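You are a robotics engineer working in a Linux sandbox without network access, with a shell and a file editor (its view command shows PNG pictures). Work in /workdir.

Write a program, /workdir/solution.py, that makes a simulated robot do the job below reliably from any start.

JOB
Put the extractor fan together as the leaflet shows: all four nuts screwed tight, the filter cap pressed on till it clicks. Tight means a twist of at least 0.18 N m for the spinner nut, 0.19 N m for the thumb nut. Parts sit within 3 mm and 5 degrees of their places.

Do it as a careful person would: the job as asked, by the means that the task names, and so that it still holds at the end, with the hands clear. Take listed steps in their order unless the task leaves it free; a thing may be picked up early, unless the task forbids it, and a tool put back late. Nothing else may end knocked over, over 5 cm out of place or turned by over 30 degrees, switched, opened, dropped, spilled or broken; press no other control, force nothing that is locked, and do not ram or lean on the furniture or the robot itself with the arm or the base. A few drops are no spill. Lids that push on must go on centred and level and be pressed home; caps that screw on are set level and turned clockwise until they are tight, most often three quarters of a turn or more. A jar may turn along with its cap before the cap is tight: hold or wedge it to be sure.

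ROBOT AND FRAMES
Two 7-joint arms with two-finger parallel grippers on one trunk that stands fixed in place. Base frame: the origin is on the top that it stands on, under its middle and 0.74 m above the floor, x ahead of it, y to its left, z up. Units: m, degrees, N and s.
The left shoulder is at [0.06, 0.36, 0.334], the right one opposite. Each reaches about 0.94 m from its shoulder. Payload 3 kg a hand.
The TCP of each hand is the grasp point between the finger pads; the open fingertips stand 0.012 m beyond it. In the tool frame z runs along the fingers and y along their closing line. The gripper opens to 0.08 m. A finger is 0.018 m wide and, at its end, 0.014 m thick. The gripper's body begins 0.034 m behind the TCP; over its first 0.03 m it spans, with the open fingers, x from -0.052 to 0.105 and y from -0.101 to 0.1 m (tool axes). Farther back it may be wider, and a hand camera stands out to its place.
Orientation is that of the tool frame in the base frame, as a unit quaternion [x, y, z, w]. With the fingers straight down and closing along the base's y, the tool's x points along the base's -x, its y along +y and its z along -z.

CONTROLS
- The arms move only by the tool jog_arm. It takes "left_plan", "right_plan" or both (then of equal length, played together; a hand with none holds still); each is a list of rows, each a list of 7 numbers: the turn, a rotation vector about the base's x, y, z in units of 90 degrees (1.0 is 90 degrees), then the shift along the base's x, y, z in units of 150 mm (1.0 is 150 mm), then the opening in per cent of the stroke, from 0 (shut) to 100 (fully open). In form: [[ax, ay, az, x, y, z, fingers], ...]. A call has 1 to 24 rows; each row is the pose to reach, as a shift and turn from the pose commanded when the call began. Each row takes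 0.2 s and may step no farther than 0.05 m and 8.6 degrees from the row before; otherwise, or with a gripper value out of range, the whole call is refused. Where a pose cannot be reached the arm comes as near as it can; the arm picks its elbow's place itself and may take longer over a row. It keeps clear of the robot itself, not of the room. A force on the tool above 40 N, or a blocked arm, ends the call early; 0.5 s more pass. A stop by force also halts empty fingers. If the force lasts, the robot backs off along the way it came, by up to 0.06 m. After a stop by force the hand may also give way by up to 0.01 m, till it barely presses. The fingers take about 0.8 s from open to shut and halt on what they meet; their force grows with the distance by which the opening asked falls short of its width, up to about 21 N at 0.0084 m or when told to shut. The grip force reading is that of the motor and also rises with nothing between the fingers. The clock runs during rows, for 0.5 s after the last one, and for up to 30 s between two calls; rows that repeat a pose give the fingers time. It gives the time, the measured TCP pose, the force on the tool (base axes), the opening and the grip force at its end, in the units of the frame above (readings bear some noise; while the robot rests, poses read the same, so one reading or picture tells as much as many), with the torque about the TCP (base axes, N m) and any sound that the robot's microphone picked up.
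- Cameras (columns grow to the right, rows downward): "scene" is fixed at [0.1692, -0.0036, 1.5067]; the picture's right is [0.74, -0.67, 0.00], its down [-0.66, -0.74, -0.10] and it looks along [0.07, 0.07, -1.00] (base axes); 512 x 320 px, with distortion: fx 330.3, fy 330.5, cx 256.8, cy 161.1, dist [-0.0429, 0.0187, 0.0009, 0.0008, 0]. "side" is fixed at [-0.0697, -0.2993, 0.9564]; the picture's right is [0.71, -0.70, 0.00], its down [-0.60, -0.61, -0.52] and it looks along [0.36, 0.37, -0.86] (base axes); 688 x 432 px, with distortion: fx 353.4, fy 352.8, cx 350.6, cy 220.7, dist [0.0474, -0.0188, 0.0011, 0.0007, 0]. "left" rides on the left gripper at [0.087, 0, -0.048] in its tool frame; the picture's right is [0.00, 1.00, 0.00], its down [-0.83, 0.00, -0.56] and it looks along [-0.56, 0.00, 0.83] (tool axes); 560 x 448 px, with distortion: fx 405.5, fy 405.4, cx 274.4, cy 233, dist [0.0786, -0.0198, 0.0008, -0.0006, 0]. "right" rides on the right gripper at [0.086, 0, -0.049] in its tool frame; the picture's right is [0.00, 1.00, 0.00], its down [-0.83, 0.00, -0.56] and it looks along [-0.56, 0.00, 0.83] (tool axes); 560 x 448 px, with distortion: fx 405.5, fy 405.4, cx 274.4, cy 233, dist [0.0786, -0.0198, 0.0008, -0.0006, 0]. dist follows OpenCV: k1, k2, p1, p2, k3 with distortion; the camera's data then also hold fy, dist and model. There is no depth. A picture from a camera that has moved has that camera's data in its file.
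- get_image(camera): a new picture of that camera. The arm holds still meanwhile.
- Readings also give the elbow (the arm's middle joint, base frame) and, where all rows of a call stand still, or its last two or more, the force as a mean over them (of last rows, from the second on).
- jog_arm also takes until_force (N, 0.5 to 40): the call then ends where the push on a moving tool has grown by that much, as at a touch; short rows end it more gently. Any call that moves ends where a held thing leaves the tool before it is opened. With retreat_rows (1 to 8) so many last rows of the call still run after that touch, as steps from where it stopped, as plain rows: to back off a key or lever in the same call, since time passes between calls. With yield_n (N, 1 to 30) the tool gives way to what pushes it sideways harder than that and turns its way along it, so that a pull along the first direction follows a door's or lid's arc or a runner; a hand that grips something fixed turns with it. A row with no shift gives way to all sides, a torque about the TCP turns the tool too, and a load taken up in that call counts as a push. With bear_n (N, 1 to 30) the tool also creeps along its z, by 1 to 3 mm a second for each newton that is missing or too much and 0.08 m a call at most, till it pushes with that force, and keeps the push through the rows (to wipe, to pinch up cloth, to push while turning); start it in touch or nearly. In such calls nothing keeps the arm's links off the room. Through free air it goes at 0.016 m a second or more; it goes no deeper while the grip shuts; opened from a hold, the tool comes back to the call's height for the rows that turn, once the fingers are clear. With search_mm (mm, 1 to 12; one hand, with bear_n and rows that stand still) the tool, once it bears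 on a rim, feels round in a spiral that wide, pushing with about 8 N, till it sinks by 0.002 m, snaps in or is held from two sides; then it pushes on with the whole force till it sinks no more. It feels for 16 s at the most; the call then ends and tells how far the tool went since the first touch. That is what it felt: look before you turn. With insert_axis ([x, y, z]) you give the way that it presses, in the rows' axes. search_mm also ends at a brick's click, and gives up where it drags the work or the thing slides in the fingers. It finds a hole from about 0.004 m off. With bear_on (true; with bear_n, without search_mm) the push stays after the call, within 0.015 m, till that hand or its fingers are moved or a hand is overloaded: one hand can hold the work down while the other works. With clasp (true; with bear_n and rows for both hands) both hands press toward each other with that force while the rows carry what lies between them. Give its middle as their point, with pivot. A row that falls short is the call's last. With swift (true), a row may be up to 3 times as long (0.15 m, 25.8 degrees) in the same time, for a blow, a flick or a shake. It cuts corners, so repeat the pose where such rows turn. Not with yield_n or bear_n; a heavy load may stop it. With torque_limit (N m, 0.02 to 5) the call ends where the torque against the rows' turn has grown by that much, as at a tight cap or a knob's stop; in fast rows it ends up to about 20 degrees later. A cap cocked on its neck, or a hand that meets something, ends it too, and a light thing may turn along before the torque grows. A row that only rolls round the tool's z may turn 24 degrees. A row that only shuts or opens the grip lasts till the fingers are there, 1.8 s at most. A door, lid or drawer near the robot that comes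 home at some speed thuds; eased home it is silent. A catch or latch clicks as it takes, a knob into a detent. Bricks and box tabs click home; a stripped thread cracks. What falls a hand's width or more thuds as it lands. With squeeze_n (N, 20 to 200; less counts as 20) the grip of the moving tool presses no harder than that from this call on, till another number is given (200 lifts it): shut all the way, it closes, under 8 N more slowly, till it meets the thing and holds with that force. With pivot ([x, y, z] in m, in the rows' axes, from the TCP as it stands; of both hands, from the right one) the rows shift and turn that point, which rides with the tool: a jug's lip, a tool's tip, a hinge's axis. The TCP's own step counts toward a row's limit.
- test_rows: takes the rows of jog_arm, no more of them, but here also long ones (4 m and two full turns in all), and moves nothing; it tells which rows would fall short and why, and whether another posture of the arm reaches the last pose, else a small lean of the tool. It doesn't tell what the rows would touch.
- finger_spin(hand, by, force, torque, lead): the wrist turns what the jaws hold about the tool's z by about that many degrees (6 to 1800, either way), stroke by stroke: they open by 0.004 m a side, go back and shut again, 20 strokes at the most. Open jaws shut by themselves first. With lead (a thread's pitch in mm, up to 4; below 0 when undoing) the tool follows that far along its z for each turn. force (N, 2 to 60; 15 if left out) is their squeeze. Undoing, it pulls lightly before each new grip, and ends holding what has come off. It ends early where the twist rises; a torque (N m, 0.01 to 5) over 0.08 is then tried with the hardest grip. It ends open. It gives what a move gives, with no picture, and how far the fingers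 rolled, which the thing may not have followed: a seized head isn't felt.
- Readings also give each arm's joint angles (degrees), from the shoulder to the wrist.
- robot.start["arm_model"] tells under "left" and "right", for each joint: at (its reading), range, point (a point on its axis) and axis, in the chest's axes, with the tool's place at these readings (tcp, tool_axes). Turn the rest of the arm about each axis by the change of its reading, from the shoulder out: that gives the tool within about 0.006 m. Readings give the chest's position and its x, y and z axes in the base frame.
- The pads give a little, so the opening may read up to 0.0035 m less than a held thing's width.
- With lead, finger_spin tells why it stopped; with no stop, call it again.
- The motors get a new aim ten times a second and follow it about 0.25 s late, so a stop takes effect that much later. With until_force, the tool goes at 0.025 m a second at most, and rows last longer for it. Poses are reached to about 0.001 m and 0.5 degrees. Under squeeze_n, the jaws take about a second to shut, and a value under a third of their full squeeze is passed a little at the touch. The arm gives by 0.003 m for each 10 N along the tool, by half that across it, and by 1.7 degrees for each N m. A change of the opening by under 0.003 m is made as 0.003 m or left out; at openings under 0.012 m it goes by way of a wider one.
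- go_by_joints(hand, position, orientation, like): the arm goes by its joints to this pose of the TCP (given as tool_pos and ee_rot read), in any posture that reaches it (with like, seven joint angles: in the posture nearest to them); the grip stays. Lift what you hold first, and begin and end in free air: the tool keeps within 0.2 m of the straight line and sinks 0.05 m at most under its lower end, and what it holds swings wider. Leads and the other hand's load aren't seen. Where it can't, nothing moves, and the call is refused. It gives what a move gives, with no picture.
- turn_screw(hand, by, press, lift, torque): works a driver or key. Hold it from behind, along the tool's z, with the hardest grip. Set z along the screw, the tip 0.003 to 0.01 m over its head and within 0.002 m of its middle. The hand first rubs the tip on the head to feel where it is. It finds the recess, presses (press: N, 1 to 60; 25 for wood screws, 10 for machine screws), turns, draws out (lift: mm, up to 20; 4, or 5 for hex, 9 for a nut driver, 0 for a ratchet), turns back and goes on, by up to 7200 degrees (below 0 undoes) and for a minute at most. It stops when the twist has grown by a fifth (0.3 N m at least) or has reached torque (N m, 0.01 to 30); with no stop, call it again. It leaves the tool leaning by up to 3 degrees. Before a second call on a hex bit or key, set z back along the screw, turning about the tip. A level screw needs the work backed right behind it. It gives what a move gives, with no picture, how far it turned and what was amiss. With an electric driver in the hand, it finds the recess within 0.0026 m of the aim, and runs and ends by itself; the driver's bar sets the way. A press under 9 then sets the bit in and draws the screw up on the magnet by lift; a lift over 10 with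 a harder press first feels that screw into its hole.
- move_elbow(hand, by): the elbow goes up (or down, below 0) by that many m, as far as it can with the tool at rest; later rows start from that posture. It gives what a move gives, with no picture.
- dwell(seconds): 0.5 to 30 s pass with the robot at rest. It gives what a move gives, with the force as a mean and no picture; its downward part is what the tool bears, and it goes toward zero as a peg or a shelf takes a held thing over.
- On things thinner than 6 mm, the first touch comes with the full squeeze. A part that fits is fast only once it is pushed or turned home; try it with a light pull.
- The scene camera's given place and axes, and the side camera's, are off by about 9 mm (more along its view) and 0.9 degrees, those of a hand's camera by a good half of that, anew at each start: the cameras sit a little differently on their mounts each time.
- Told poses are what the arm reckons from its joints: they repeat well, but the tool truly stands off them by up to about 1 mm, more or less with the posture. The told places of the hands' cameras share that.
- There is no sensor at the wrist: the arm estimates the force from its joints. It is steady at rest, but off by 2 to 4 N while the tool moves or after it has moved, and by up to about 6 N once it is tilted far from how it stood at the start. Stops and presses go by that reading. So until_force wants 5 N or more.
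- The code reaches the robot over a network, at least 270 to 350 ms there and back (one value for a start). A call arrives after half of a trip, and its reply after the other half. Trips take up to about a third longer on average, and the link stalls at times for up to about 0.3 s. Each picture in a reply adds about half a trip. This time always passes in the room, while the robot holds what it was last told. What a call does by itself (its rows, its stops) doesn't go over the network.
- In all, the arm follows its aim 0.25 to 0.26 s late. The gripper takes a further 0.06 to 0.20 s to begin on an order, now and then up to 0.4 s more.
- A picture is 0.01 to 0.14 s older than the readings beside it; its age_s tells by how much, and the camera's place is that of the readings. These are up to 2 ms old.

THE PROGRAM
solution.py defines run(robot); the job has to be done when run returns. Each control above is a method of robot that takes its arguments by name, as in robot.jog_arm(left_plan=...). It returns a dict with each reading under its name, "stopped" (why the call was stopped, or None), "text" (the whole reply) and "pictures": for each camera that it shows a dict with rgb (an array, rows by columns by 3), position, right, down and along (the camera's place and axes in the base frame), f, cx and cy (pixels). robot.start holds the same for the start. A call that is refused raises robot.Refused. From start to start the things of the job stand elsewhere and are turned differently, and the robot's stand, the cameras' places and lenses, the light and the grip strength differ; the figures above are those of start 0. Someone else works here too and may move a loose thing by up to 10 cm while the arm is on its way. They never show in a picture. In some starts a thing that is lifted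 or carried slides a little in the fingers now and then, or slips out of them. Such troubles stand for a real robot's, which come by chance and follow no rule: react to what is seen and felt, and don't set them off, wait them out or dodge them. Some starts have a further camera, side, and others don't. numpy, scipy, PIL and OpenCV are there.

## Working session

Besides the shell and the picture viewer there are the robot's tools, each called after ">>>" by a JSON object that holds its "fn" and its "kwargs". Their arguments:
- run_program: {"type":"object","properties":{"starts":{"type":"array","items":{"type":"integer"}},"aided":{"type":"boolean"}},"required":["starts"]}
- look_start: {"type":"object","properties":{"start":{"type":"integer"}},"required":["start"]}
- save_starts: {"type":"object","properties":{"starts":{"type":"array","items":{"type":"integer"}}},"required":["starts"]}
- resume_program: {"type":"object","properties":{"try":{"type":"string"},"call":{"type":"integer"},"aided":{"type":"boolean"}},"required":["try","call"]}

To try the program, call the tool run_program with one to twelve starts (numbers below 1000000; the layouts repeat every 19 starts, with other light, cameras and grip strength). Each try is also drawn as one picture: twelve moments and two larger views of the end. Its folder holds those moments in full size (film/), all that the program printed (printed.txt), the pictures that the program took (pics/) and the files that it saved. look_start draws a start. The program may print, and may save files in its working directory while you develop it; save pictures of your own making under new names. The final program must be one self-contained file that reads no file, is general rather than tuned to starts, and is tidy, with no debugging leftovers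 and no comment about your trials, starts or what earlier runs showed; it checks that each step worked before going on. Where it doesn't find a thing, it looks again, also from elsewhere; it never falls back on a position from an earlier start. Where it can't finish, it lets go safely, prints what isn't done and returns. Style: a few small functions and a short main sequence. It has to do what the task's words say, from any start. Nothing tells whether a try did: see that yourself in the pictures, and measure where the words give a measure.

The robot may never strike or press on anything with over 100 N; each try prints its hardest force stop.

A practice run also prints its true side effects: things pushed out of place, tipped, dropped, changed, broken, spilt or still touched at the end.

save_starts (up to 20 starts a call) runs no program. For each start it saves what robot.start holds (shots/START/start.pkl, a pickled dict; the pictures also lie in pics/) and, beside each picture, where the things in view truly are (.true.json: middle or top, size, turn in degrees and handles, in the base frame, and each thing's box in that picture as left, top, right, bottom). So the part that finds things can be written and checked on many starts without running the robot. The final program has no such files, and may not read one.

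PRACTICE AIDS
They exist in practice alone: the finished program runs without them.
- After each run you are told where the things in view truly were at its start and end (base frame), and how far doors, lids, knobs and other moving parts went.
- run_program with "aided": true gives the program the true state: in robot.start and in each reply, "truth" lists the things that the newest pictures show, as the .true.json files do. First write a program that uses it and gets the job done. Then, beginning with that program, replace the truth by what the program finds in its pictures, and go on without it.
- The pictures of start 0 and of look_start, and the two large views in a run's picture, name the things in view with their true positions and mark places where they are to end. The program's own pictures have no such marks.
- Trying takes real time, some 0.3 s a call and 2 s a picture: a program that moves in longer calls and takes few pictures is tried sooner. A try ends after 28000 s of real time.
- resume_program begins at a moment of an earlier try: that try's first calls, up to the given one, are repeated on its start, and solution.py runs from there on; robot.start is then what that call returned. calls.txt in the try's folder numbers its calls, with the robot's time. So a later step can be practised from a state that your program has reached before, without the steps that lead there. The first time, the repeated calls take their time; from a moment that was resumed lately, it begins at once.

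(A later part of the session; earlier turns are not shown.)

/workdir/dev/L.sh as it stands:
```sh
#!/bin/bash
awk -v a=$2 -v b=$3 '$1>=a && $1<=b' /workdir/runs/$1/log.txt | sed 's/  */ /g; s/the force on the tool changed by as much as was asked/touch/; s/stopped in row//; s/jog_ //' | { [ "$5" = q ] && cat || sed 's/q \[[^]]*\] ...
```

```bash
cd /workdir; grep -E "LOC housing|INSPECT|MISHAP" runs/037_start111/log.txt | sed 's/  */ /g' | cut -c1-150 | head -50; ls runs/037_start111/ runs/037_start111/pics | head -20; bash dev/L.sh 037_start117 316 326 330
```

```text
 87 215.3 LOC housing [0.2647 0.3114 0.2657] sup 0.66 n 973 err [-0.3 0.4] dz 0.5 tilt 0 yaw 0.2
 89 217.9 LOC housing [0.265 0.3117 0.2655] sup 0.64 n 1068 err [-0. 0.7] dz 0.5 tilt 0 yaw 0.2
 112 261.4 LOC housing [ 0.3536 0.0009 -1.4822] sup 0.30 n 377 err [-2.4 0.9] dz 0.5 tilt 0 yaw 1.1
 119 275.4 LOC housing [ 0.3552 0.0006 -1.4822] sup 0.43 n 963 err [-0.8 -0.4] dz 0.5 tilt 0 yaw 1.1
 119 275.4 INSPECT impeller 0.2 0.58 err [ 1.2 -0.4] dz -0.0 tilt 0
 132 297.3 LOC housing [ 0.3551 0.0006 -1.4822] sup 0.41 n 796 err [-0.9 -0.4] dz 0.5 tilt 0 yaw 1.1
 137 305.2 LOC housing [ 0.3551 0.0007 -1.4822] sup 0.38 n 1048 err [ 0.1 -0.3] dz 0.5 tilt 0 yaw 1.1
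 137 305.2 INSPECT spinner nut 5.8 0.37 err [ 0.1 -0.3] dz 6.0 tilt 0
 148 386.9 LOC housing [ 0.3523 0.0023 -1.4822] sup 0.34 n 1069 err [-0.7 0.3] dz 0.5 tilt 0 yaw 2.1
 148 386.9 INSPECT spinner nut 3.1 0.35 err [-0.7 0.3] dz 3.0 tilt 0
 159 470.3 LOC housing [ 0.348 0.0082 -1.4822] sup 0.39 n 1075 err [-0. 0.2] dz 0.5 tilt 0 yaw 4.1
 159 470.3 INSPECT spinner nut -0.3 0.37 err [-0. 0.2] dz -0.0 tilt 0
 178 525.0 LOC housing [ 0.3476 0.0086 -1.4822] sup 0.41 n 879 err [-0.4 -0.4] dz 0.5 tilt 0 yaw 10.1
 178 525.0 INSPECT spinner nut -0.3 0.32 err [-0.4 -0.4] dz -0.0 tilt 0
 192 551.7 LOC housing [ 0.3476 0.0083 -1.6695] sup 0.55 n 479 err [-0.4 -0.7] dz 0.5 tilt 0 yaw -0.7
 195 555.0 LOC housing [ 0.3475 0.0083 -1.6696] sup 0.68 n 376 err [-0.5 -0.7] dz 0.5 tilt 0 yaw -0.7
 200 564.6 LOC housing [ 0.3474 0.0084 -1.674 ] sup 0.63 n 431 err [-0.6 -0.6] dz 0.5 tilt 0 yaw -0.9
 200 564.6 INSPECT sleeve -0.3 0.77 err [-0.6 -0.1] dz -0.0 tilt 0
 214 589.4 LOC housing [ 0.3476 0.0087 -1.6656] sup 0.55 n 714 err [-0.4 -0.3] dz 0.5 tilt 0 yaw -0.4
 221 605.9 LOC housing [ 0.3472 0.0094 -1.6726] sup 0.53 n 790 err [0.2 0.4] dz 0.5 tilt 0 yaw 0.2
 221 605.9 INSPECT sleeve 0.1 0.6 err [-0.1 1. ] dz -0.0 tilt 0
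 235 632.5 LOC housing [ 0.347 0.0094 -1.6723] sup 0.54 n 692 err [0. 0.4] dz 0.5 tilt 0 yaw 0.2
 240 641.8 LOC housing [ 0.3472 0.0092 -1.6705] sup 0.53 n 729 err [0.2 0.2] dz 0.5 tilt 0 yaw 0.3
 240 641.8 INSPECT sleeve 0.5 0.38 err [0.4 0.4] dz -0.0 tilt 0
 270 700.8 LOC housing [ 0.347 0.0092 -1.6727] sup 0.43 n 641 err [0. 0.2] dz 0.5 tilt 0 yaw 0.2
 279 729.7 LOC housing [ 0.3457 0.0089 -1.8335] sup 0.58 n 2789 err [-1.3 -0.1] dz 0.5 tilt 0 yaw -9.0
 279 729.7 INSPECT grille 0.4 0.66 err [-0. -0.4] dz -0.0 tilt 0 yaw -0.0
 292 752.2 LOC housing [ 0.3455 0.0092 -1.8326] sup 0.55 n 1204 err [-1.5 0.2] dz 0.5 tilt 0 yaw -9.0
 299 769.6 LOC housing [ 0.3453 0.0093 -1.83 ] sup 0.57 n 1306 err [-1.7 0.3] dz 0.5 tilt 0 yaw -8.9
 299 769.6 INSPECT thumb nut 1.6 0.32 err [-3.2 -0.8] dz 2.0 tilt 27
 303 783.8 MISHAP the fingers did not close on the thumb nut
 347 909.0 LOC housing [ 0.3444 0.0089 -1.8482] sup 0.50 n 1230 err [-1.6 -0.1] dz 0.5 tilt 0 yaw -8.9
 348 909.0 LOC housing [ 0.3444 0.0089 -1.8487] sup 0.49 n 1333 err [-1.6 -0.1] dz 0.5 tilt 0 yaw -8.9
 348 909.0 INSPECT thumb nut None 0.18 err [-1.7 -0.7] dz 2.0 tilt 41
 361 931.0 LOC housing [ 0.3444 0.009 -1.8465] sup 0.54 n 1208 err [-1.6 0. ] dz 0.5 tilt 0 yaw -8.8
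 368 991.1 MISHAP the thumb nut does not go on
 418 1133.8 LOC housing [ 0.3467 0.0108 -1.8653] sup 0.49 n 1245 err [0.7 1.8] dz 0.5 tilt 0 yaw -9.9
 419 1133.8 LOC housing [ 0.3468 0.0108 -1.868 ] sup 0.45 n 1350 err [0.8 1.8] dz 0.5 tilt 0 yaw -10.0
 419 1133.8 INSPECT thumb nut None 0.11 err [ -1. -13.4] dz 3.0 tilt 48
 436 1169.6 LOC housing [ 0.3466 0.0104 -1.6849] sup 0.40 n 1141 err [0.6 1.4] dz 0.5 tilt 0 yaw 0.5
 439 1174.4 LOC housing [ 0.3465 0.0106 -1.6839] sup 0.40 n 1059 err [0.5 1.6] dz 0.5 tilt 0 yaw 0.5
 444 1184.4 LOC housing [ 0.3473 0.0137 -1.6868] sup 0.58 n 2228 err [1.3 4.7] dz 0.5 tilt 0 yaw 0.4
 444 1184.4 INSPECT thumb nut 2.2 0.47 err [1.1 4.3] dz 6.0 tilt 0
 455 1272.1 LOC housing [ 0.3485 0.0117 -1.8643] sup 0.53 n 2130 err [1.5 4.7] dz 0.5 tilt 0 yaw -10.8
 455 1272.1 INSPECT thumb nut None 0.29 err [-13.9 7.5] dz 3.0 tilt 0
 455 1272.1 MISHAP the thumb nut is not seen in its place
 497 1394.1 LOC housing [ 0.3478 0.0092 -1.8659] sup 0.51 n 1226 err [0.8 2.2] dz 0.5 tilt 0 yaw -10.9
 498 1394.1 LOC housing [ 0.3478 0.0092 -1.866 ] sup 0.46 n 1331 err [0.8 2.2] dz 0.5 tilt 0 yaw -10.9
 498 1394.1 INSPECT thumb nut None 0.07 err [-14.8 5.1] dz 3.0 tilt 0
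 511 1416.8 LOC housing [ 0.3478 0.0094 -1.8648] sup 0.47 n 1219 err [0.8 2.4] dz 0.5 tilt 0 yaw -10.8
runs/037_start111/:
calls.txt
film
film.png
log.txt
pics
printed.txt
solution.py
views.pkl

runs/037_start111/pics:
000_left.json
000_left.png
000_right.json
000_right.png
000_scene.json
000_scene.png
000_side.json
000_side.png
005_left.json
 316 799.0 . r [ 0.3385 -0.079 0.1344] w 0.0251 F [-1.0, -0.7, -1.1]  
 317 799.0 HELD thumb nut err [-0.5 0.4] dz -0.4 tilt 0
 317 799.0 LOC housing [ 0.3389 0.0086 -1.5852] sup 0.60 n 1068 err [-0.1 0.6] dz 0.5 tilt 0 yaw 0.2
 318 801.4 . r [ 0.3375 -0.0802 0.1068] w 0.0251 F [-0.5, -1.8, -0.7]  
 319 804.0 r {'until_force': 8} [ 0.3378 -0.0799 0.0967] w 0.0251 F [-0.7, 0.0, 0.1]  [' 9 (right hand): touch']
 320 812.5 r {'bear_n': 7, 'search_mm': 4} [ 0.3389 -0.0836 0.0926] w 0.0247 F [-1.5, -1.1, 0.4]  ['the right tool went since the first touch: [0.001, -0.0033, -0.0002]', ' 2 (right hand): the force on the tool passed its limit at 40 N (the readings are from after the stop)']
 321 814.3 r {'until_force': 8} [ 0.3389 -0.0836 0.0926] w 0.0247 F [-0.5, -0.4, 0.7]  [' 5 (right hand): touch']
 322 815.6 . r [ 0.3389 -0.0836 0.0925] w 0.0426 F [-0.4, 0.1, 0.0]  
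 323 816.8 . r [ 0.3384 -0.0831 0.1629] w 0.0426 F [-1.4, -0.8, -0.9]  
 324 816.8 LOC housing [ 0.3395 0.0043 -1.5826] sup 0.66 n 2157 err [-0.5 1.3] dz 0.5 tilt 0 yaw 0.3
 324 816.8 INSPECT thumb nut 4.1 0.59 err [-0.6 1.3] dz 6.0 tilt 0
 325 820.0 . r [ 0.3387 -0.084 0.1074] w 0.0426 F [-1.2, -1.3, 0.2]  
 326 823.0 r {'until_force': 8} [ 0.3385 -0.0841 0.0905] w 0.0426 F [0.7, -1.9, -0.2]  
```

```bash
cd /workdir; for r in 037_start116 037_start118 037_start107; do echo $r; grep -E "fing|torque_limit" runs/$r/log.txt | sed 's/  */ /g; s/q \[[^]]*\]//' | cut -c1-330; done
```

```text
037_start116
 110 304.2 l fing {'by': 1700, 'lead': 1.0, 'torque': 0.22} [ 0.3761 -0.0182 0.0785] w 0.0423 F [0.4, -1.4, 0.6]  ['fingers rolled: 1120.0', 'strokes: 7']
 121 393.1 l fing {'by': 1700, 'lead': 1.0, 'torque': 0.22} [ 0.3728 -0.0152 0.0794] w 0.0427 F [0.9, 0.2, -0.1]  ['fingers rolled: 1072.0', 'strokes: 8', 'stopped: the twist at the wrist rose to the torque asked for']
 126 407.4 l jog_ {'torque_limit': 0.5} [ 0.3719 -0.0144 0.0792] w 0.0269 F [-5.6, 2.0, 1.2]  
 186 508.2 MISHAP the sleeve slipped out of the fingers
 290 790.3 l fing {'by': 1700, 'lead': 1.0, 'torque': 0.22} [ 0.4463 -0.0613 0.0876] w 0.0388 F [-0.1, -0.8, 0.1]  ['fingers rolled: 1120.0', 'strokes: 7']
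 300 881.4 l fing {'by': 1700, 'lead': 1.0, 'torque': 0.22} [ 0.4448 -0.0616 0.0876] w 0.0388 F [1.2, -1.1, -0.4]  ['fingers rolled: 1128.0', 'strokes: 8']
 311 913.9 l fing {'by': 1700, 'lead': 1.0, 'torque': 0.22} [ 0.445 -0.0624 0.0899] w 0.0387 F [0.6, -1.2, -1.0]  ['fingers rolled: 2.0', 'strokes: 2', 'stopped: the twist at the wrist rose to the torque asked for']
 316 925.1 l jog_ {'torque_limit': 0.5} [ 0.4445 -0.0623 0.0901] w 0.0251 F [1.9, -1.0, -1.2]  
 347 1039.1 l fing {'by': 1700, 'lead': 1.0, 'torque': 0.22} [ 0.2887 -0.0524 0.0875] w 0.0398 F [0.7, -1.3, -1.0]  ['fingers rolled: 1120.0', 'strokes: 7']
 358 1133.5 l fing {'by': 1700, 'lead': 1.0, 'torque': 0.22} [ 0.282 -0.0478 0.0879] w 0.0388 F [1.2, -1.8, -1.3]  ['fingers rolled: 1128.0', 'strokes: 8']
 369 1168.7 l fing {'by': 1700, 'lead': 1.0, 'torque': 0.22} [ 0.2818 -0.0455 0.0902] w 0.0387 F [1.1, -1.1, -0.4]  ['fingers rolled: 28.0', 'strokes: 2', 'stopped: the twist at the wrist rose to the torque asked for']
 374 1183.2 l jog_ {'torque_limit': 0.5} [ 0.2822 -0.0456 0.0907] w 0.025 F [-0.4, -1.3, -0.3]  
 406 1298.7 l fing {'by': 1700, 'lead': 1.0, 'torque': 0.22} [0.3745 0.0752 0.0861] w 0.0388 F [0.3, -1.8, -0.9]  ['fingers rolled: 1090.0', 'strokes: 7']
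 417 1392.9 l fing {'by': 1700, 'lead': 1.0, 'torque': 0.22} [0.3716 0.0794 0.087 ] w 0.0389 F [1.0, 0.5, 0.0]  ['fingers rolled: 1138.0', 'strokes: 8']
 428 1426.2 l fing {'by': 1700, 'lead': 1.0, 'torque': 0.22} [0.3719 0.0785 0.0905] w 0.0387 F [1.5, -1.9, -0.7]  ['fingers rolled: 2.0', 'strokes: 2', 'stopped: the twist at the wrist rose to the torque asked for']
 433 1439.5 l jog_ {'torque_limit': 0.5} [0.3711 0.0788 0.0902] w 0.0251 F [0.5, -1.8, 0.7]  
037_start118
 80 199.9 MISHAP the thumb nut slipped out of the fingers
 175 466.3 r fing {'by': 1700, 'lead': 1.0, 'torque': 0.22} [0.3732 0.052 0.0772] w 0.0418 F [0.9, -0.3, 0.3]  ['fingers rolled: 1120.0', 'strokes: 7']
 185 555.6 r fing {'by': 1700, 'lead': 1.0, 'torque': 0.22} [0.3736 0.0511 0.0777] w 0.0417 F [1.3, 1.2, 0.3]  ['fingers rolled: 1072.0', 'strokes: 8', 'stopped: the twist at the wrist rose to the torque asked for']
 190 571.3 r jog_ {'torque_limit': 0.5} [0.3736 0.052 0.0774] w 0.0273 F [1.1, 0.5, 1.2]  
 322 899.6 r fing {'by': 1700, 'lead': 1.0, 'torque': 0.22} [0.4474 0.098 0.0875] w 0.0394 F [-0.7, 0.2, 0.6]  ['fingers rolled: 1120.0', 'strokes: 7']
 332 989.6 r fing {'by': 1700, 'lead': 1.0, 'torque': 0.22} [0.4475 0.0965 0.0882] w 0.0398 F [1.0, -0.2, -0.1]  ['fingers rolled: 1072.0', 'strokes: 8', 'stopped: the twist at the wrist rose to the torque asked for']
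 337 1004.2 r jog_ {'torque_limit': 0.5} [0.4473 0.0966 0.0883] w 0.0248 F [-0.4, 0.3, 1.1]  
 368 1119.4 r fing {'by': 1700, 'lead': 1.0, 'torque': 0.22} [ 0.3708 -0.0397 0.0871] w 0.0401 F [-0.5, -0.4, 0.7]  ['fingers rolled: 1130.0', 'strokes: 7']
 378 1210.4 r fing {'by': 1700, 'lead': 1.0, 'torque': 0.22} [ 0.3707 -0.0402 0.0858] w 0.0399 F [0.7, -1.5, 0.4]  ['fingers rolled: 1082.0', 'strokes: 8', 'stopped: the twist at the wrist rose to the torque asked for']
 383 1224.1 r jog_ {'torque_limit': 0.5} [ 0.3707 -0.0398 0.0855] w 0.0252 F [0.5, -0.1, 0.1]  
 418 1361.4 l fing {'by': 1700, 'lead': 1.0, 'torque': 0.22} [0.2948 0.0915 0.0871] w 0.0388 F [2.3, -0.2, 2.3]  ['fingers rolled: 1081.0', 'strokes: 8']
 428 1442.5 l fing {'by': 1700, 'lead': 1.0, 'torque': 0.22} [0.2926 0.091 0.0874] w 0.039 F [1.8, -1.6, 1.6]  ['fingers rolled: 1080.0', 'strokes: 7']
 439 1478.0 l fing {'by': 1700, 'lead': 1.0, 'torque': 0.22} [0.2929 0.0914 0.0895] w 0.0397 F [1.3, -2.1, 0.7]  ['fingers rolled: 87.0', 'strokes: 3', 'stopped: the twist at the wrist rose to the torque asked for']
 444 1489.0 l jog_ {'torque_limit': 0.5} [0.2932 0.0915 0.0891] w 0.0253 F [1.5, -2.3, 2.0]  
037_start107
 180 468.9 r fing {'by': 1700, 'lead': 1.0, 'torque': 0.22} [ 0.4228 -0.1244 0.0784] w 0.0417 F [0.4, -0.9, -1.5]  ['fingers rolled: 1130.0', 'strokes: 7']
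 190 559.5 r fing {'by': 1700, 'lead': 1.0, 'torque': 0.22} [ 0.4236 -0.1254 0.0775] w 0.0426 F [-0.4, -1.2, -2.8]  ['fingers rolled: 1081.0', 'strokes: 8', 'stopped: the twist at the wrist rose to the torque asked for']
 195 574.1 r jog_ {'torque_limit': 0.5} [ 0.4233 -0.1247 0.0774] w 0.0272 F [-0.2, 2.5, -0.5]  
 325 878.7 l fing {'by': 1700, 'lead': 1.0, 'torque': 0.22} [ 0.4451 -0.2106 0.088 ] w 0.0395 F [-0.2, -0.8, 0.7]  ['fingers rolled: 1110.0', 'strokes: 7']
 335 960.5 l fing {'by': 1700, 'lead': 1.0, 'torque': 0.22} [ 0.4437 -0.2116 0.0882] w 0.0389 F [-0.1, 0.2, 0.7]  ['fingers rolled: 1110.0', 'strokes: 7']
 345 1052.7 l fing {'by': 1700, 'lead': 1.0, 'torque': 0.22} [ 0.4419 -0.211 0.0906] w 0.0389 F [-0.7, 0.3, 1.9]  ['fingers rolled: 789.0', 'strokes: 9']
 355 1082.1 l fing {'by': 1700, 'lead': 1.0, 'torque': 0.22} [ 0.4425 -0.2104 0.0904] w 0.0389 F [-0.5, -0.3, 0.4]  ['fingers rolled: 57.0', 'strokes: 2', 'stopped: the twist at the wrist rose to the torque asked for']
 360 1094.6 l jog_ {'torque_limit': 0.5} [ 0.4429 -0.2099 0.0902] w 0.0246 F [2.2, -1.7, 0.6]  
 392 1209.6 l fing {'by': 1700, 'lead': 1.0, 'torque': 0.22} [ 0.3346 -0.0946 0.0869] w 0.0389 F [-0.9, -0.7, 1.4]  ['fingers rolled: 1120.0', 'strokes: 7']
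 403 1305.4 l fing {'by': 1700, 'lead': 1.0, 'torque': 0.22} [ 0.3306 -0.0899 0.0896] w 0.0389 F [0.6, 0.0, 0.2]  ['fingers rolled: 1127.0', 'strokes: 8']
 414 1337.8 l fing {'by': 1700, 'lead': 1.0, 'torque': 0.22} [ 0.3314 -0.0893 0.0893] w 0.0389 F [-0.4, 1.1, 0.7]  ['fingers rolled: 2.0', 'strokes: 2', 'stopped: the twist at the wrist rose to the torque asked for']
 419 1350.6 l jog_ {'torque_limit': 0.5} [ 0.3317 -0.0895 0.0892] w 0.0252 F [0.4, -1.4, 0.3]  
 450 1465.2 l fing {'by': 1700, 'lead': 1.0, 'torque': 0.22} [ 0.4797 -0.0602 0.088 ] w 0.0406 F [-1.6, -0.2, 0.4]  ['fingers rolled: 1120.0', 'strokes: 7']
 460 1556.6 l fing {'by': 1700, 'lead': 1.0, 'torque': 0.22} [ 0.4793 -0.0575 0.0892] w 0.0398 F [-1.1, 1.1, 0.2]  ['fingers rolled: 1072.0', 'strokes: 8', 'stopped: the twist at the wrist rose to the torque asked for']
 465 1570.9 l jog_ {'torque_limit': 0.5} [ 0.4792 -0.0573 0.0899] w 0.0246 F [-1.3, 0.5, 0.3]  
```

```bash
cd /workdir; bash dev/L.sh 037_start111 241 280 300; bash dev/L.sh 037_start117 225 316 260 | grep -vE "^ *[0-9]+ [0-9.]+ \. " | head -60
```

```text
 241 641.8 PLAN grille ('left', array([ 0.273, 56.767, 0.027, -26.767, 15. ]))
 242 641.8 PLAN grille ('left', array([ 0.273, 56.767, 0.027, -26.767, 15. ]))
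 243 649.7 . l [0.2095 0.5875 0.1266] w 0.0581 F [-0.8, -1.8, 2.2]  
 244 651.1 . l [0.2102 0.5889 0.1267] w 0.0581 F [-0.9, -1.1, 1.9]  
 245 651.1 LOC grille [0.2103 0.5881 0.4084] sup 0.75 n 2305 err [ 0.3 -0.3] dz -0.0 tilt 0 yaw -0.6
 246 654.0 . l [0.2102 0.5882 0.0676] w 0.0581 F [-0.5, -1.0, 2.7]  
 247 654.0 LOC grille [0.2105 0.5882 0.4085] sup 0.67 n 2183 err [ 0.5 -0.2] dz -0.0 tilt 0 yaw -0.6
 248 656.8 . l [0.2107 0.5887 0.0467] w 0.0581 F [-0.1, -0.4, 1.8]  
 249 660.0 l {'until_force': 8} [0.2102 0.5878 0.0273] w 0.0581 F [-0.2, -1.1, 1.4]  
 250 662.0 . l [0.2103 0.5877 0.0273] w 0.0395 F [-0.3, -1.0, 1.6]  
 251 663.6 . l [0.2111 0.5883 0.0517] w 0.0395 F [-0.8, -1.2, 0.0]  
 252 663.6 PLAN grille ('left', array([ 0.341, 50.237, 0.027, -50.237, 15. ]))
 253 666.7 . l [0.2771 0.6222 0.0523] w 0.0395 F [-1.9, -0.2, 0.0]  
 254 671.1 l {'until_force': 8} [0.2777 0.6217 0.0272] w 0.0395 F [0.0, -1.5, 0.6]  [' 16 (left hand): touch']
 255 672.5 . l [0.2777 0.6217 0.0272] w 0.0584 F [0.3, -1.1, 1.3]  
 256 673.8 . l [0.2773 0.6221 0.0972] w 0.0584 F [-0.3, -0.9, 0.0]  
 257 675.8 . l go_b [0.2774 0.6222 0.097 ] w 0.0584 F [-0.4, -1.1, 0.3]  
 258 675.8 PLAN grille ('left', array([ 0.341, 50.183, 0.024, -50.183, 0. ]))
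 259 678.5 . l [0.278 0.6216 0.1239] w 0.0584 F [-0.4, -1.5, -0.1]  
 260 678.5 LOC grille [0.2778 0.6225 6.1687] sup 0.69 n 2246 err [ 0.2 -0.2] dz -0.0 tilt 0 yaw -0.6
 261 681.5 . l [0.2778 0.6227 0.0646] w 0.0584 F [-1.5, 0.3, 3.2]  
 262 681.5 LOC grille [0.2782 0.6223 6.1683] sup 0.54 n 2286 err [ 0.6 -0.4] dz -0.0 tilt 0 yaw -0.6
 263 684.3 . l [0.2777 0.622 0.0432] w 0.0584 F [0.0, -1.1, 2.9]  
 264 687.8 l {'until_force': 8} [0.2785 0.6226 0.0243] w 0.0584 F [-0.8, -0.7, 1.9]  
 265 689.8 . l [0.2786 0.6224 0.0244] w 0.0395 F [-1.0, -0.7, 1.7]  
 266 691.3 . l [0.2782 0.6219 0.0493] w 0.0395 F [-0.2, -1.4, -0.7]  
 267 691.3 PLAN grille ('left', array([ 0.453, -50.689, 0.09 , -38.443, 0. ]))
 268 697.5 . l [0.3814 0.2004 0.0985] w 0.0392 F [0.6, -0.7, 0.2]  
 269 700.8 . l [0.3477 0.0092 0.1414] w 0.0392 F [-0.9, -1.9, 0.1]  
 270 700.8 HELD grille err [-0.6 -0.4] dz -1.0 tilt 0 yaw 4.4
 270 700.8 LOC housing [ 0.347 0.0092 -1.6727] sup 0.43 n 641 err [0. 0.2] dz 0.5 tilt 0 yaw 0.2
 271 703.6 . l [0.3465 0.0083 0.1158] w 0.0392 F [-1.0, -1.1, 1.3]  
 272 706.3 l {'until_force': 8} [0.3479 0.0088 0.108 ] w 0.0392 F [-1.7, -1.8, 2.8]  [' 9 (left hand): touch']
 273 714.3 l {'bear_n': 7, 'search_mm': 4} [0.3435 0.0084 0.1018] w 0.0388 F [-0.4, -1.4, 3.4]  ['the left tool went since the first touch: [-0.0044, -0.0009, -0.0061]', ' 2 (left hand): it sank and bears again, or is held from two sides']
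 274 716.4 l {'until_force': 8} [0.3445 0.0084 0.1019] w 0.0388 F [-1.6, -0.7, 3.2]  [' 5 (left hand): touch']
 275 725.4 l {'bear_n': 7, 'search_mm': 4} [0.345 0.0082 0.0902] w 0.0388 F [-0.4, 1.4, 2.1]  ['the left tool went since the first touch: [0.0013, 0.0007, -0.0117]', ' 2 (left hand): it sank and bears again, or is held from two sides']
 276 727.1 l {'until_force': 8} [0.3462 0.0088 0.09 ] w 0.0388 F [-0.1, 2.2, 1.7]  [' 4 (left hand): touch']
 277 728.4 . l [0.3453 0.0074 0.09 ] w 0.0581 F [-1.2, 0.7, 1.3]  
 278 729.7 . l [0.3458 0.0083 0.1603] w 0.0581 F [-1.2, -1.1, 1.1]  
 279 729.7 LOC housing [ 0.3457 0.0089 -1.8335] sup 0.58 n 2789 err [-1.3 -0.1] dz 0.5 tilt 0 yaw -9.0
 279 729.7 INSPECT grille 0.4 0.66 err [-0. -0.4] dz -0.0 tilt 0 yaw -0.0
 279 729.7 DONE 5 left
 280 729.7 PLAN thumb nut ('left', array([ 0.355, -31.562, 0.016, -48.438, 0. ]))

 227 585.2 PLAN grille ('left', array([ 0.26 , -10.62 , 0.027, -19.38 , 25. ]))
 229 593.2 l {'until_force': 8} [0.3167 0.3121 0.0273] w 0.0395 F [0.2, 0.7, 2.2]  [' 16 (left hand): touch']
 234 601.6 PLAN grille ('right', array([ 0.719, 69.09 , 0.024, 50.91 , 0. ]))
 237 612.0 LOC grille [0.316 0.312 5.7798] sup 0.70 n 2209 err [-0.2 0.5] dz 0.0 tilt 0 yaw 0.2
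 239 614.9 LOC grille [0.3159 0.3123 5.7806] sup 0.74 n 2306 err [-0.3 0.8] dz 0.0 tilt 0 yaw 0.2
 241 620.8 r {'until_force': 8} [0.3154 0.3123 0.0237] w 0.0581 F [-1.5, -1.7, -0.8]  
 244 623.6 PLAN grille ('right', array([ 0.463, 52.636, 0.09 , 5.324, 0. ]))
 246 628.8 HELD grille err [0.3 0.5] dz -4.4 tilt 0 yaw -2.9
 246 628.8 LOC housing [ 0.3407 0.0079 -1.5883] sup 0.45 n 728 err [-0.3 -0.1] dz 0.5 tilt 0 yaw -0.0
 248 633.7 r {'until_force': 8} [0.3421 0.0081 0.1112] w 0.0391 F [-0.8, -1.3, -0.1]  [' 7 (right hand): touch']
 249 640.8 r {'bear_n': 7, 'search_mm': 4} [0.3451 0.007 0.1059] w 0.0391 F [-0.5, -1.6, 0.2]  ['the right tool went since the first touch: [0.0029, -0.0009, -0.0053]', ' 2 (right hand): it sank and bears again, or is held from two sides']
 250 642.1 r {'until_force': 8} [0.3461 0.0072 0.1072] w 0.0395 F [-0.4, -2.1, -0.9]  [' 3 (right hand): touch']
 251 649.1 r {'bear_n': 7, 'search_mm': 4} [0.344 0.0083 0.1059] w 0.0391 F [-1.3, -0.6, 0.7]  ['the right tool went since the first touch: [-0.0023, 0.0008, -0.0002]', ' 2 (right hand): it sank and bears again, or is held from two sides']
 252 650.9 r {'until_force': 8} [0.3431 0.0094 0.1062] w 0.0395 F [-2.9, -0.7, -0.1]  [' 5 (right hand): touch']
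 253 654.5 r {'bear_n': 7, 'search_mm': 4} [0.3401 0.0101 0.0985] w 0.0395 F [-1.7, -1.0, 0.5]  ['the right tool went since the first touch: [-0.003, 0.0005, -0.0079]', ' 2 (right hand): it sank and bears again, or is held from two sides']
 253 654.5 MISHAP the grille does not go on
 255 655.7 PLAN grille ('right', array([ 0.679, 68.575, 0.024, 51.425, 0. ]))
 257 665.2 r {'until_force': 8} [0.3073 0.2723 0.0287] w 0.0391 F [-0.9, -2.1, -0.6]  [' 16 (right hand): touch']
 281 709.3 SURVEY [('housing', [0.339, 0.008]), ('grille', [0.308, 0.272]), ('filter', [0.49, -0.239]), ('cap', [0.501, 0.47]), ('thumb nut', [0.327, -0.262]), ('thumb nut', [0.352, -0.169]), ('thumb nut', [0.149, 0.044])] wall 0.692 [array([-0.0006, 0.003 , 0
 282 709.3 PLAN grille ('right', array([ 0.462, 52.862, 0.09 , 67.138, 0. ]))
 285 742.9 LOC housing [ 0.3386 0.0074 -1.5842] sup 0.56 n 1166 err [-0.4 -0.6] dz 0.5 tilt 0 yaw 0.2
 286 742.9 LOC housing [ 0.3386 0.0074 -1.584 ] sup 0.18 n 2864 err [-0.4 -0.6] dz 0.5 tilt 0 yaw 0.2
 286 742.9 INSPECT grille None 0.06 err [ 31.1 -264.1] dz -66.0 tilt 0 yaw 56.2
 287 742.9 PLAN grille ('right', array([ 0.679, 68.617, 0.024, 51.383, 0. ]))
 288 742.9 PLAN grille ('right', array([ 0.679, 68.617, 0.024, 51.383, 0. ]))
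 290 751.9 LOC grille [ 0.3071 0.2715 -0.4724] sup 0.70 n 2216 err [-0.4 0. ] dz 0.0 tilt 0 yaw -0.1
 292 754.8 LOC grille [ 0.307 0.2713 -0.472 ] sup 0.71 n 2307 err [-0.5 -0.2] dz 0.0 tilt 0 yaw -0.0
 294 760.9 r {'until_force': 8} [0.3065 0.2712 0.024 ] w 0.0581 F [-1.1, -0.8, 0.4]  
 297 764.4 PLAN grille ('right', array([ 0.461, 52.828, 0.09 , 3.715, 0. ]))
 299 769.7 HELD grille err [0.1 0.7] dz 0.2 tilt 1 yaw -0.5
 299 769.7 LOC housing [ 0.3391 0.0076 -1.5881] sup 0.53 n 707 err [ 0.1 -0.4] dz 0.5 tilt 0 yaw 0.0
 301 776.1 r {'until_force': 8} [0.3399 0.0088 0.0901] w 0.0395 F [-1.5, -0.5, 2.2]  [' 17 (right hand): touch']
 304 778.6 LOC housing [ 0.3394 0.0084 -1.5855] sup 0.69 n 2797 err [0.4 0.4] dz 0.5 tilt 0 yaw 0.2
 304 778.6 INSPECT grille -0.2 0.75 err [0.7 0. ] dz 0.0 tilt 0 yaw 0.2
 304 778.6 DONE 5 left
 305 778.6 PLAN thumb nut ('right', array([ 0.349, 33.186, 0.016, 56.814, 0. ]))
 306 778.6 PLAN thumb nut ('right', array([ 0.349, 33.186, 0.016, 56.814, 0. ]))
 308 784.5 LOC thumb nut [ 0.3525 -0.1696 0. ] sup 0.56 n 169 err [-0.5 -0.6] dz 0.0 tilt 0
 310 786.4 LOC thumb nut [ 0.3523 -0.1695 0. ] sup 0.65 n 225 err [-0.7 -0.5] dz 0.0 tilt 0
 312 792.1 r {'until_force': 8} [ 0.3526 -0.1695 0.016 ] w 0.0433 F [-0.8, -2.1, -0.1]  
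 315 795.2 PLAN thumb nut ('right', array([ 0.395, 45.242, 0.087, 44.758, 0. ]))
```

```bash
cd /workdir; cat src/b_see.py
```

```text
# ---------------------------------------------------------------- parts and pictures

def polar(radius, angle):
    return np.stack([radius * np.cos(angle), radius * np.sin(angle)], -1)


def lift(xy, z):
    xy = np.asarray(xy)
    return np.concatenate([xy[..., :2], np.broadcast_to(z, xy.shape[:-1])[..., None]], -1)


def spread(tubes):
    return [Tube(*polar(ring, angle), *rest) for ring, *rest in tubes
            for angle in np.radians([0, 120, 240] if ring else [0])]


class Thing:
    """A part and its pose: x, y, z of the middle of its foot, tilt about its x and y, turn about the base's z."""

    def __init__(self, name, pose):
        self.name, self.kind = name, KINDS[name]
        self.pose = np.r_[pose, np.zeros(6 - len(pose))]
        self.edged, self.bulk, self.spokes = spread(self.kind.edged), spread(self.kind.bulk), list(self.kind.spokes)
        self.radius = max(np.hypot(tube.x, tube.y) + tube.outer for tube in self.tubes)
        self.small, self.keyed = self.radius < 0.02, bool(self.spokes)
        self.at_studs = self.keyed or self.kind.count == 3
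        self.slide = self.kind.pin - self.kind.seat

    @property
    def tubes(self):
        return self.edged + self.bulk

    @property
    def xy(self):
        return self.pose[:2]

    @property
    def rotation(self):
        return Rotation.from_rotvec([0, 0, self.pose[5]]) * Rotation.from_rotvec([*self.pose[3:5], 0])

    @property
    def axis(self):
        return self.rotation.apply([0, 0, 1])

    @property
    def tilt(self):
        return np.degrees(np.hypot(*self.pose[3:5]))

    @property
    def lean(self):
        """The heading toward which it is tilted."""
        return np.degrees(np.arctan2(self.axis[1], self.axis[0]))

    @property
    def tipped(self):
        return self.tilt > 0.8

    @property
    def lying(self):
        return self.tipped and self.small

    @property
    def middle(self):
        return self.to_base([0, 0, (self.edged[0].bottom + self.edged[0].top) / 2])

    def grip_pose(self, heading, pitch):
        """The pose in which a hand with this heading and pitch takes it."""
        point = self.to_base([0, 0, self.kind.grip])
        if self.tilt > 60:
            point = lift(self.middle[:2] + polar(0.004, np.radians(heading)), max(self.middle[2] + 0.005, 0.014))
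        return np.r_[point + [0, 0, 0.003 * (pitch != 0)], heading, pitch]

    def righting(self, heading, pitch):
        """The pitch at which a hand that takes it with this heading and pitch is to put it down:
        one that brings it to stand, if there is such a one, or else the same."""
        level = np.clip(pitch + self.tilt * np.cos(np.radians(heading - self.lean)), *PITCH_RANGE)
        return 5 * round(level / 5 if abs(level - pitch) > min(self.tilt, 90) - 28 else pitch / 5)

    def turn_to(self, turn):
        """Turns it about its own axis."""
        self.pose[3:] = *Rotation.from_rotvec([0, 0, self.pose[5] - turn]).apply([*self.pose[3:5], 0])[:2], turn

    def to_base(self, points):
        return self.rotation.apply(points) + self.pose[:3]

    def from_base(self, points):
        return self.rotation.inv().apply(points - self.pose[:3])

    def seat_for(self, name, place):
        """A part of that name as it belongs on this housing; `place` numbers the studs."""
        kind = KINDS[name]
        spot = polar(STUD_RING if kind.count == 3 else 0, np.radians(120 * place))
        return Thing(name, [*self.to_base([*spot, kind.seat]), 0, 0, self.pose[5]])

    def take_in(self, part):
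        """Makes the part a piece of this thing."""
        x, y, z = self.from_base(part.pose[:3])
        for own, added in ((self.edged, part.edged), (self.bulk, part.bulk)):
            own += [Tube(*np.add(tube, [x, y, 0, 0, z, z, 0])) for tube in added]
        self.spokes += [(*shape, top + z) for *shape, top in part.spokes]

    def edges(self, eye):
        """Points and tangents, in the part's frame, of its rims, its spokes and its outline seen from eye."""
        eye = self.from_base(eye)
        points, tangents = [], []
        for x, y, inner, outer, bottom, top, bevel in self.edged:
            step = np.linalg.norm(eye - [x, y, top]) / 120
            rims = {(outer - bevel, top), (outer, top - bevel), (outer, bottom), (inner, top), (inner, bottom)}
            for radius, z in rims:
                angle = np.linspace(0, 2 * np.pi, min(int(2 * np.pi * radius / step), 150), endpoint=False)
                points.append(lift([x, y] + polar(radius, angle), z))
                tangents.append(lift(polar(1, angle + np.pi / 2), 0))
            distance = np.hypot(eye[0] - x, eye[1] - y)
            if distance > outer:
                z = np.arange(bottom + step, top - bevel - step / 2, step / 2)
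                for side in (-1, 1):
                    angle = np.arctan2(eye[1] - y, eye[0] - x) + side * np.arccos(outer / distance)
                    points.append(lift([x, y] + polar(outer, angle + 0 * z), z))
                    tangents.append(np.tile([0, 0, 1], (len(z), 1)))
        for number, half, start, end, top in self.spokes:
            for angle, side in product(np.linspace(0, 2 * np.pi, number, endpoint=False), (-half, half)):
                points.append(lift(polar(np.linspace(start, end, 16), angle) + polar(side, angle + np.pi / 2), top))
                tangents.append(lift(polar(np.ones(16), angle), 0))
        return np.vstack(points), np.vstack(tangents)

    def hides(self, points, eye):
        """Which of these points (base frame) lie behind this part."""
        points = self.from_base(points)
        rays, hidden = self.from_base(eye) - points, np.zeros(len(points), bool)
        square = (rays[:, :2] ** 2).sum(1)
        for x, y, inner, outer, bottom, top, bevel in self.tubes:
            off = points[:, :2] - [x, y]
            nearest = -(off * rays[:, :2]).sum(1) / square
            radii = np.array([[outer - 0.0002], [inner and inner + 0.0002]])
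            half = np.sqrt(np.maximum((radii ** 2 - (off ** 2).sum(1)) / square + nearest ** 2, 0))
            ends = np.sort(np.maximum(([[bottom], [top - bevel]] - points[:, 2]) / rays[:, 2], 0), axis=0)
            within = np.clip(nearest + half, *ends) - np.clip(nearest - half, *ends)
            hidden |= within[0] - within[1] > 0.0005
        return hidden


def axes_of(shot):
    return Rotation.from_matrix(np.transpose([shot["right"], shot["down"], shot["along"]]))


class Camera:
    """A hand camera: where the tool is in its frame, the error of its mount and its tint of the wooden top."""

    def __init__(self, shot, tcp, tool):
        self.tcp = axes_of(shot).inv().apply(tcp - shot["position"])
        self.tool = axes_of(shot).inv() * tool
        self.error = np.zeros(6)
        self.wood = 0.0


class View:
    """One picture of a hand camera."""

    def __init__(self, camera, shot, opening):
        self.camera, self.shot = camera, shot
        self.told = axes_of(shot)
        self.tcp = shot["position"] + self.told.apply(camera.tcp)
        self.tool = self.told * camera.tool
        rgb = np.asarray(shot["rgb"], np.float32)
        self.image = cv2.GaussianBlur(np.sqrt(rgb), (0, 0), 0.7)
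        logs = np.log(cv2.GaussianBlur(rgb, (0, 0), 1.0) + 8)
        self.tint, self.light = logs[..., 2] - logs[..., 0], logs.mean(-1)
        self.clear = np.zeros(rgb.shape[:2], np.uint8)
        self.clear[3:-3, 3:-3] = 1
        for side in (-1, 1):
            finger = [(x, side * (opening / 2 + y), z) for x in (-.012, .012)
                      for y, z in ((-.001, .014), (.017, .014), (-.001, -.02), (.035, -.02))]
            outline = cv2.convexHull(self.project(self.tcp + self.tool.apply(finger)).astype(np.int32))
            cv2.fillConvexPoly(self.clear, outline, 0)

    @property
    def eye(self):
        return self.shot["position"] + self.told.apply(self.camera.error[:3])

    def project(self, points):
        axes = (self.told * Rotation.from_rotvec(self.camera.error[3:])).as_matrix()
        local = (points - self.eye) @ axes
        x, y = np.moveaxis(np.clip(local[..., :2] / np.maximum(local[..., 2:], 1e-3), -1.3, 1.3), -1, 0)
        (k1, k2, p1, p2, _), r2, shot = self.shot["dist"], x * x + y * y, self.shot
        gain = 1 + k1 * r2 + k2 * r2 * r2
        return np.stack([(x * gain + 2 * p1 * x * y + p2 * (r2 + 2 * x * x)) * shot["f"] + shot["cx"],
                         (y * gain + 2 * p2 * x * y + p1 * (r2 + 2 * y * y)) * shot["fy"] + shot["cy"]], -1)

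    @staticmethod
    def sample(image, pixels):
        return cv2.remap(image, pixels.astype(np.float32), None, cv2.INTER_LINEAR, borderMode=cv2.BORDER_REPLICATE)

    def from_above(self, z):
        """Tint against the wood, brightness and visibility of the level at height z, cell by cell."""
        pixels = self.project(lift(TABLE, z))
        return (self.sample(self.tint, pixels) - self.camera.wood, self.sample(self.light, pixels),
                self.sample(self.clear, pixels).astype(np.float32))

    def match(self, thing, reach, blockers=()):
        """For the thing's visible edge points: the points, their normals in the picture, and the
        offset and strength of the edge that the picture shows within reach pixels."""
        local, tangents = thing.edges(self.eye)
        points = thing.to_base(local)
        pixels = self.project(points)
        along = self.project(thing.to_base(local + tangents * 1e-3)) - pixels
        keep = (self.sample(self.clear, pixels[None])[0] > 0) & (np.linalg.norm(along, axis=1) > 0.15)
        for other in (thing, *blockers):
            keep &= ~other.hides(points, self.eye)
        if not keep.any():
            return local[:0], pixels[:0], np.zeros(0), np.zeros(0)
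        along = along[keep] / np.linalg.norm(along[keep], axis=1, keepdims=True)
        normals, steps = along[:, ::-1] * [1, -1], np.arange(-reach - 1, reach + 1.1, 0.5)
        line = pixels[keep, None] + steps[:, None] * normals[:, None]
        profile = sum(self.sample(self.image, line + k * along[:, None]) for k in (-1.5, 0, 1.5)) / 3
        slope = np.linalg.norm(profile[:, 2:] - profile[:, :-2], axis=2)
        left, mid, right, steps = slope[:, :-2], slope[:, 1:-1], slope[:, 2:], steps[2:-2]
        score = np.sqrt(mid) * (mid >= left) * (mid > right) * np.exp(-(steps / reach) ** 2)
        best = np.arange(len(mid)), score.argmax(1)
        offset = steps[best[1]] + (left - right)[best] / 4 / np.minimum((left + right - 2 * mid)[best], -1e-6)
        strength = np.clip((mid[best] - 0.2) / 0.6, 0, 1) * (score[best] > 0)
        return local[keep], normals, np.clip(offset, -reach, reach), strength

    def seek(self, thing, blockers):
        """Shifts the thing a little, to where the picture has most contrast across its edges and least
        along them; gives that contrast."""
        local, normals = self.match(thing, 1, blockers)[:2]
        if len(local) < 20:
            return 0
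        some, high = slice(None, None, len(local) // 100 + 1), 3 * (thing.tipped and not thing.lying)
        shifts = CELL * np.mgrid[-15:16, -15:16, -high:high + 1].reshape(3, -1).T
        pixels = self.project(thing.to_base(local[some]) + shifts[:, None])
        across, along = (np.abs(self.sample(self.image, pixels + way) - self.sample(self.image, pixels - way))
                         for way in (2.5 * normals[some], normals[some, ::-1] * [2.5, -2.5]))
        contrast = np.clip((across - along).max(2), -1, 1).mean(1)
        thing.pose[:3] += shifts[contrast.argmax()]
        return contrast.max()


def agreement(thing, views, blockers, reach):
    """For each visible point of the thing's outline, from 0 to 1, how well the pictures show it."""
    offset, strength = map(np.concatenate, zip(*(view.match(thing, reach, blockers)[2:] for view in views)))
    return strength * np.exp(-(offset / (0.7 * reach)) ** 2)


def support(thing, views, blockers=()):
    """How much of the thing's outline the pictures show where its pose puts it, from 0 to 1."""
    scores = agreement(thing, views, blockers, 1.5)
    return scores.sum() / (len(scores) + 5)


def refine(thing, views, slack, blockers=(), reach=6):
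    """Moves the thing's pose onto its edges in the pictures; slack is the play of each of its six numbers."""
    prior, slack = thing.pose.copy(), np.maximum(slack, 1e-7)
    for reach in (reach, reach, (reach + 1) // 2 + 0.5, 2, 1.5):
        pose, rows = thing.pose.copy(), []
        for view in views:
            local, normals, offset, strength = view.match(thing, reach, blockers)
            shifted = []
            for nudge in np.eye(7, 6, -1) * 1e-4:
                thing.pose = pose + nudge
                shifted.append((view.project(thing.to_base(local)) * normals).sum(1))
            thing.pose = pose
            rows.append(np.column_stack([*((s - shifted[0]) / 1e-4 for s in shifted[1:]), offset, strength]))
        rows, change = np.vstack(rows), np.zeros(6)
        slopes, offset, strength = rows[:, :6], rows[:, 6], rows[:, 7]
        for scale in (reach, reach / 2, reach / 3, reach / 4):
            weighted = slopes.T * strength / (1 + ((offset - slopes @ change) / scale) ** 2)
            change = np.linalg.solve(weighted @ slopes + np.diag(slack ** -2.0),
                                     weighted @ offset + (prior - pose) / slack ** 2)
        thing.pose = pose + change
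    return support(thing, views, blockers)


def stand(thing, views, blockers=(), turning=True):
    """Moves and turns the thing onto its edges in the pictures; gives its support there."""
    if thing.lying:
        return refine(thing, views, [.003, .003, 0, 0, 0, .2], blockers)
    slack = [.003, .003, .003, .1, .1] if thing.tipped else [.003, .003, 0, 0, 0]
    fit = refine(thing, views, [*slack, 0], blockers)
    if thing.keyed and turning:
        changes, fits = np.arange(-60, 60, 2), []
        turns = thing.pose[5] + np.radians(changes)
        for turn in turns:
            thing.turn_to(turn)
            fits.append((agreement(thing, views, blockers, 3) - 0.3).sum())
        thing.turn_to(turns[np.argmax(fits + 5 * (changes == 0))])
        fit = refine(thing, views, [*slack, .03], blockers)
    return fit
```

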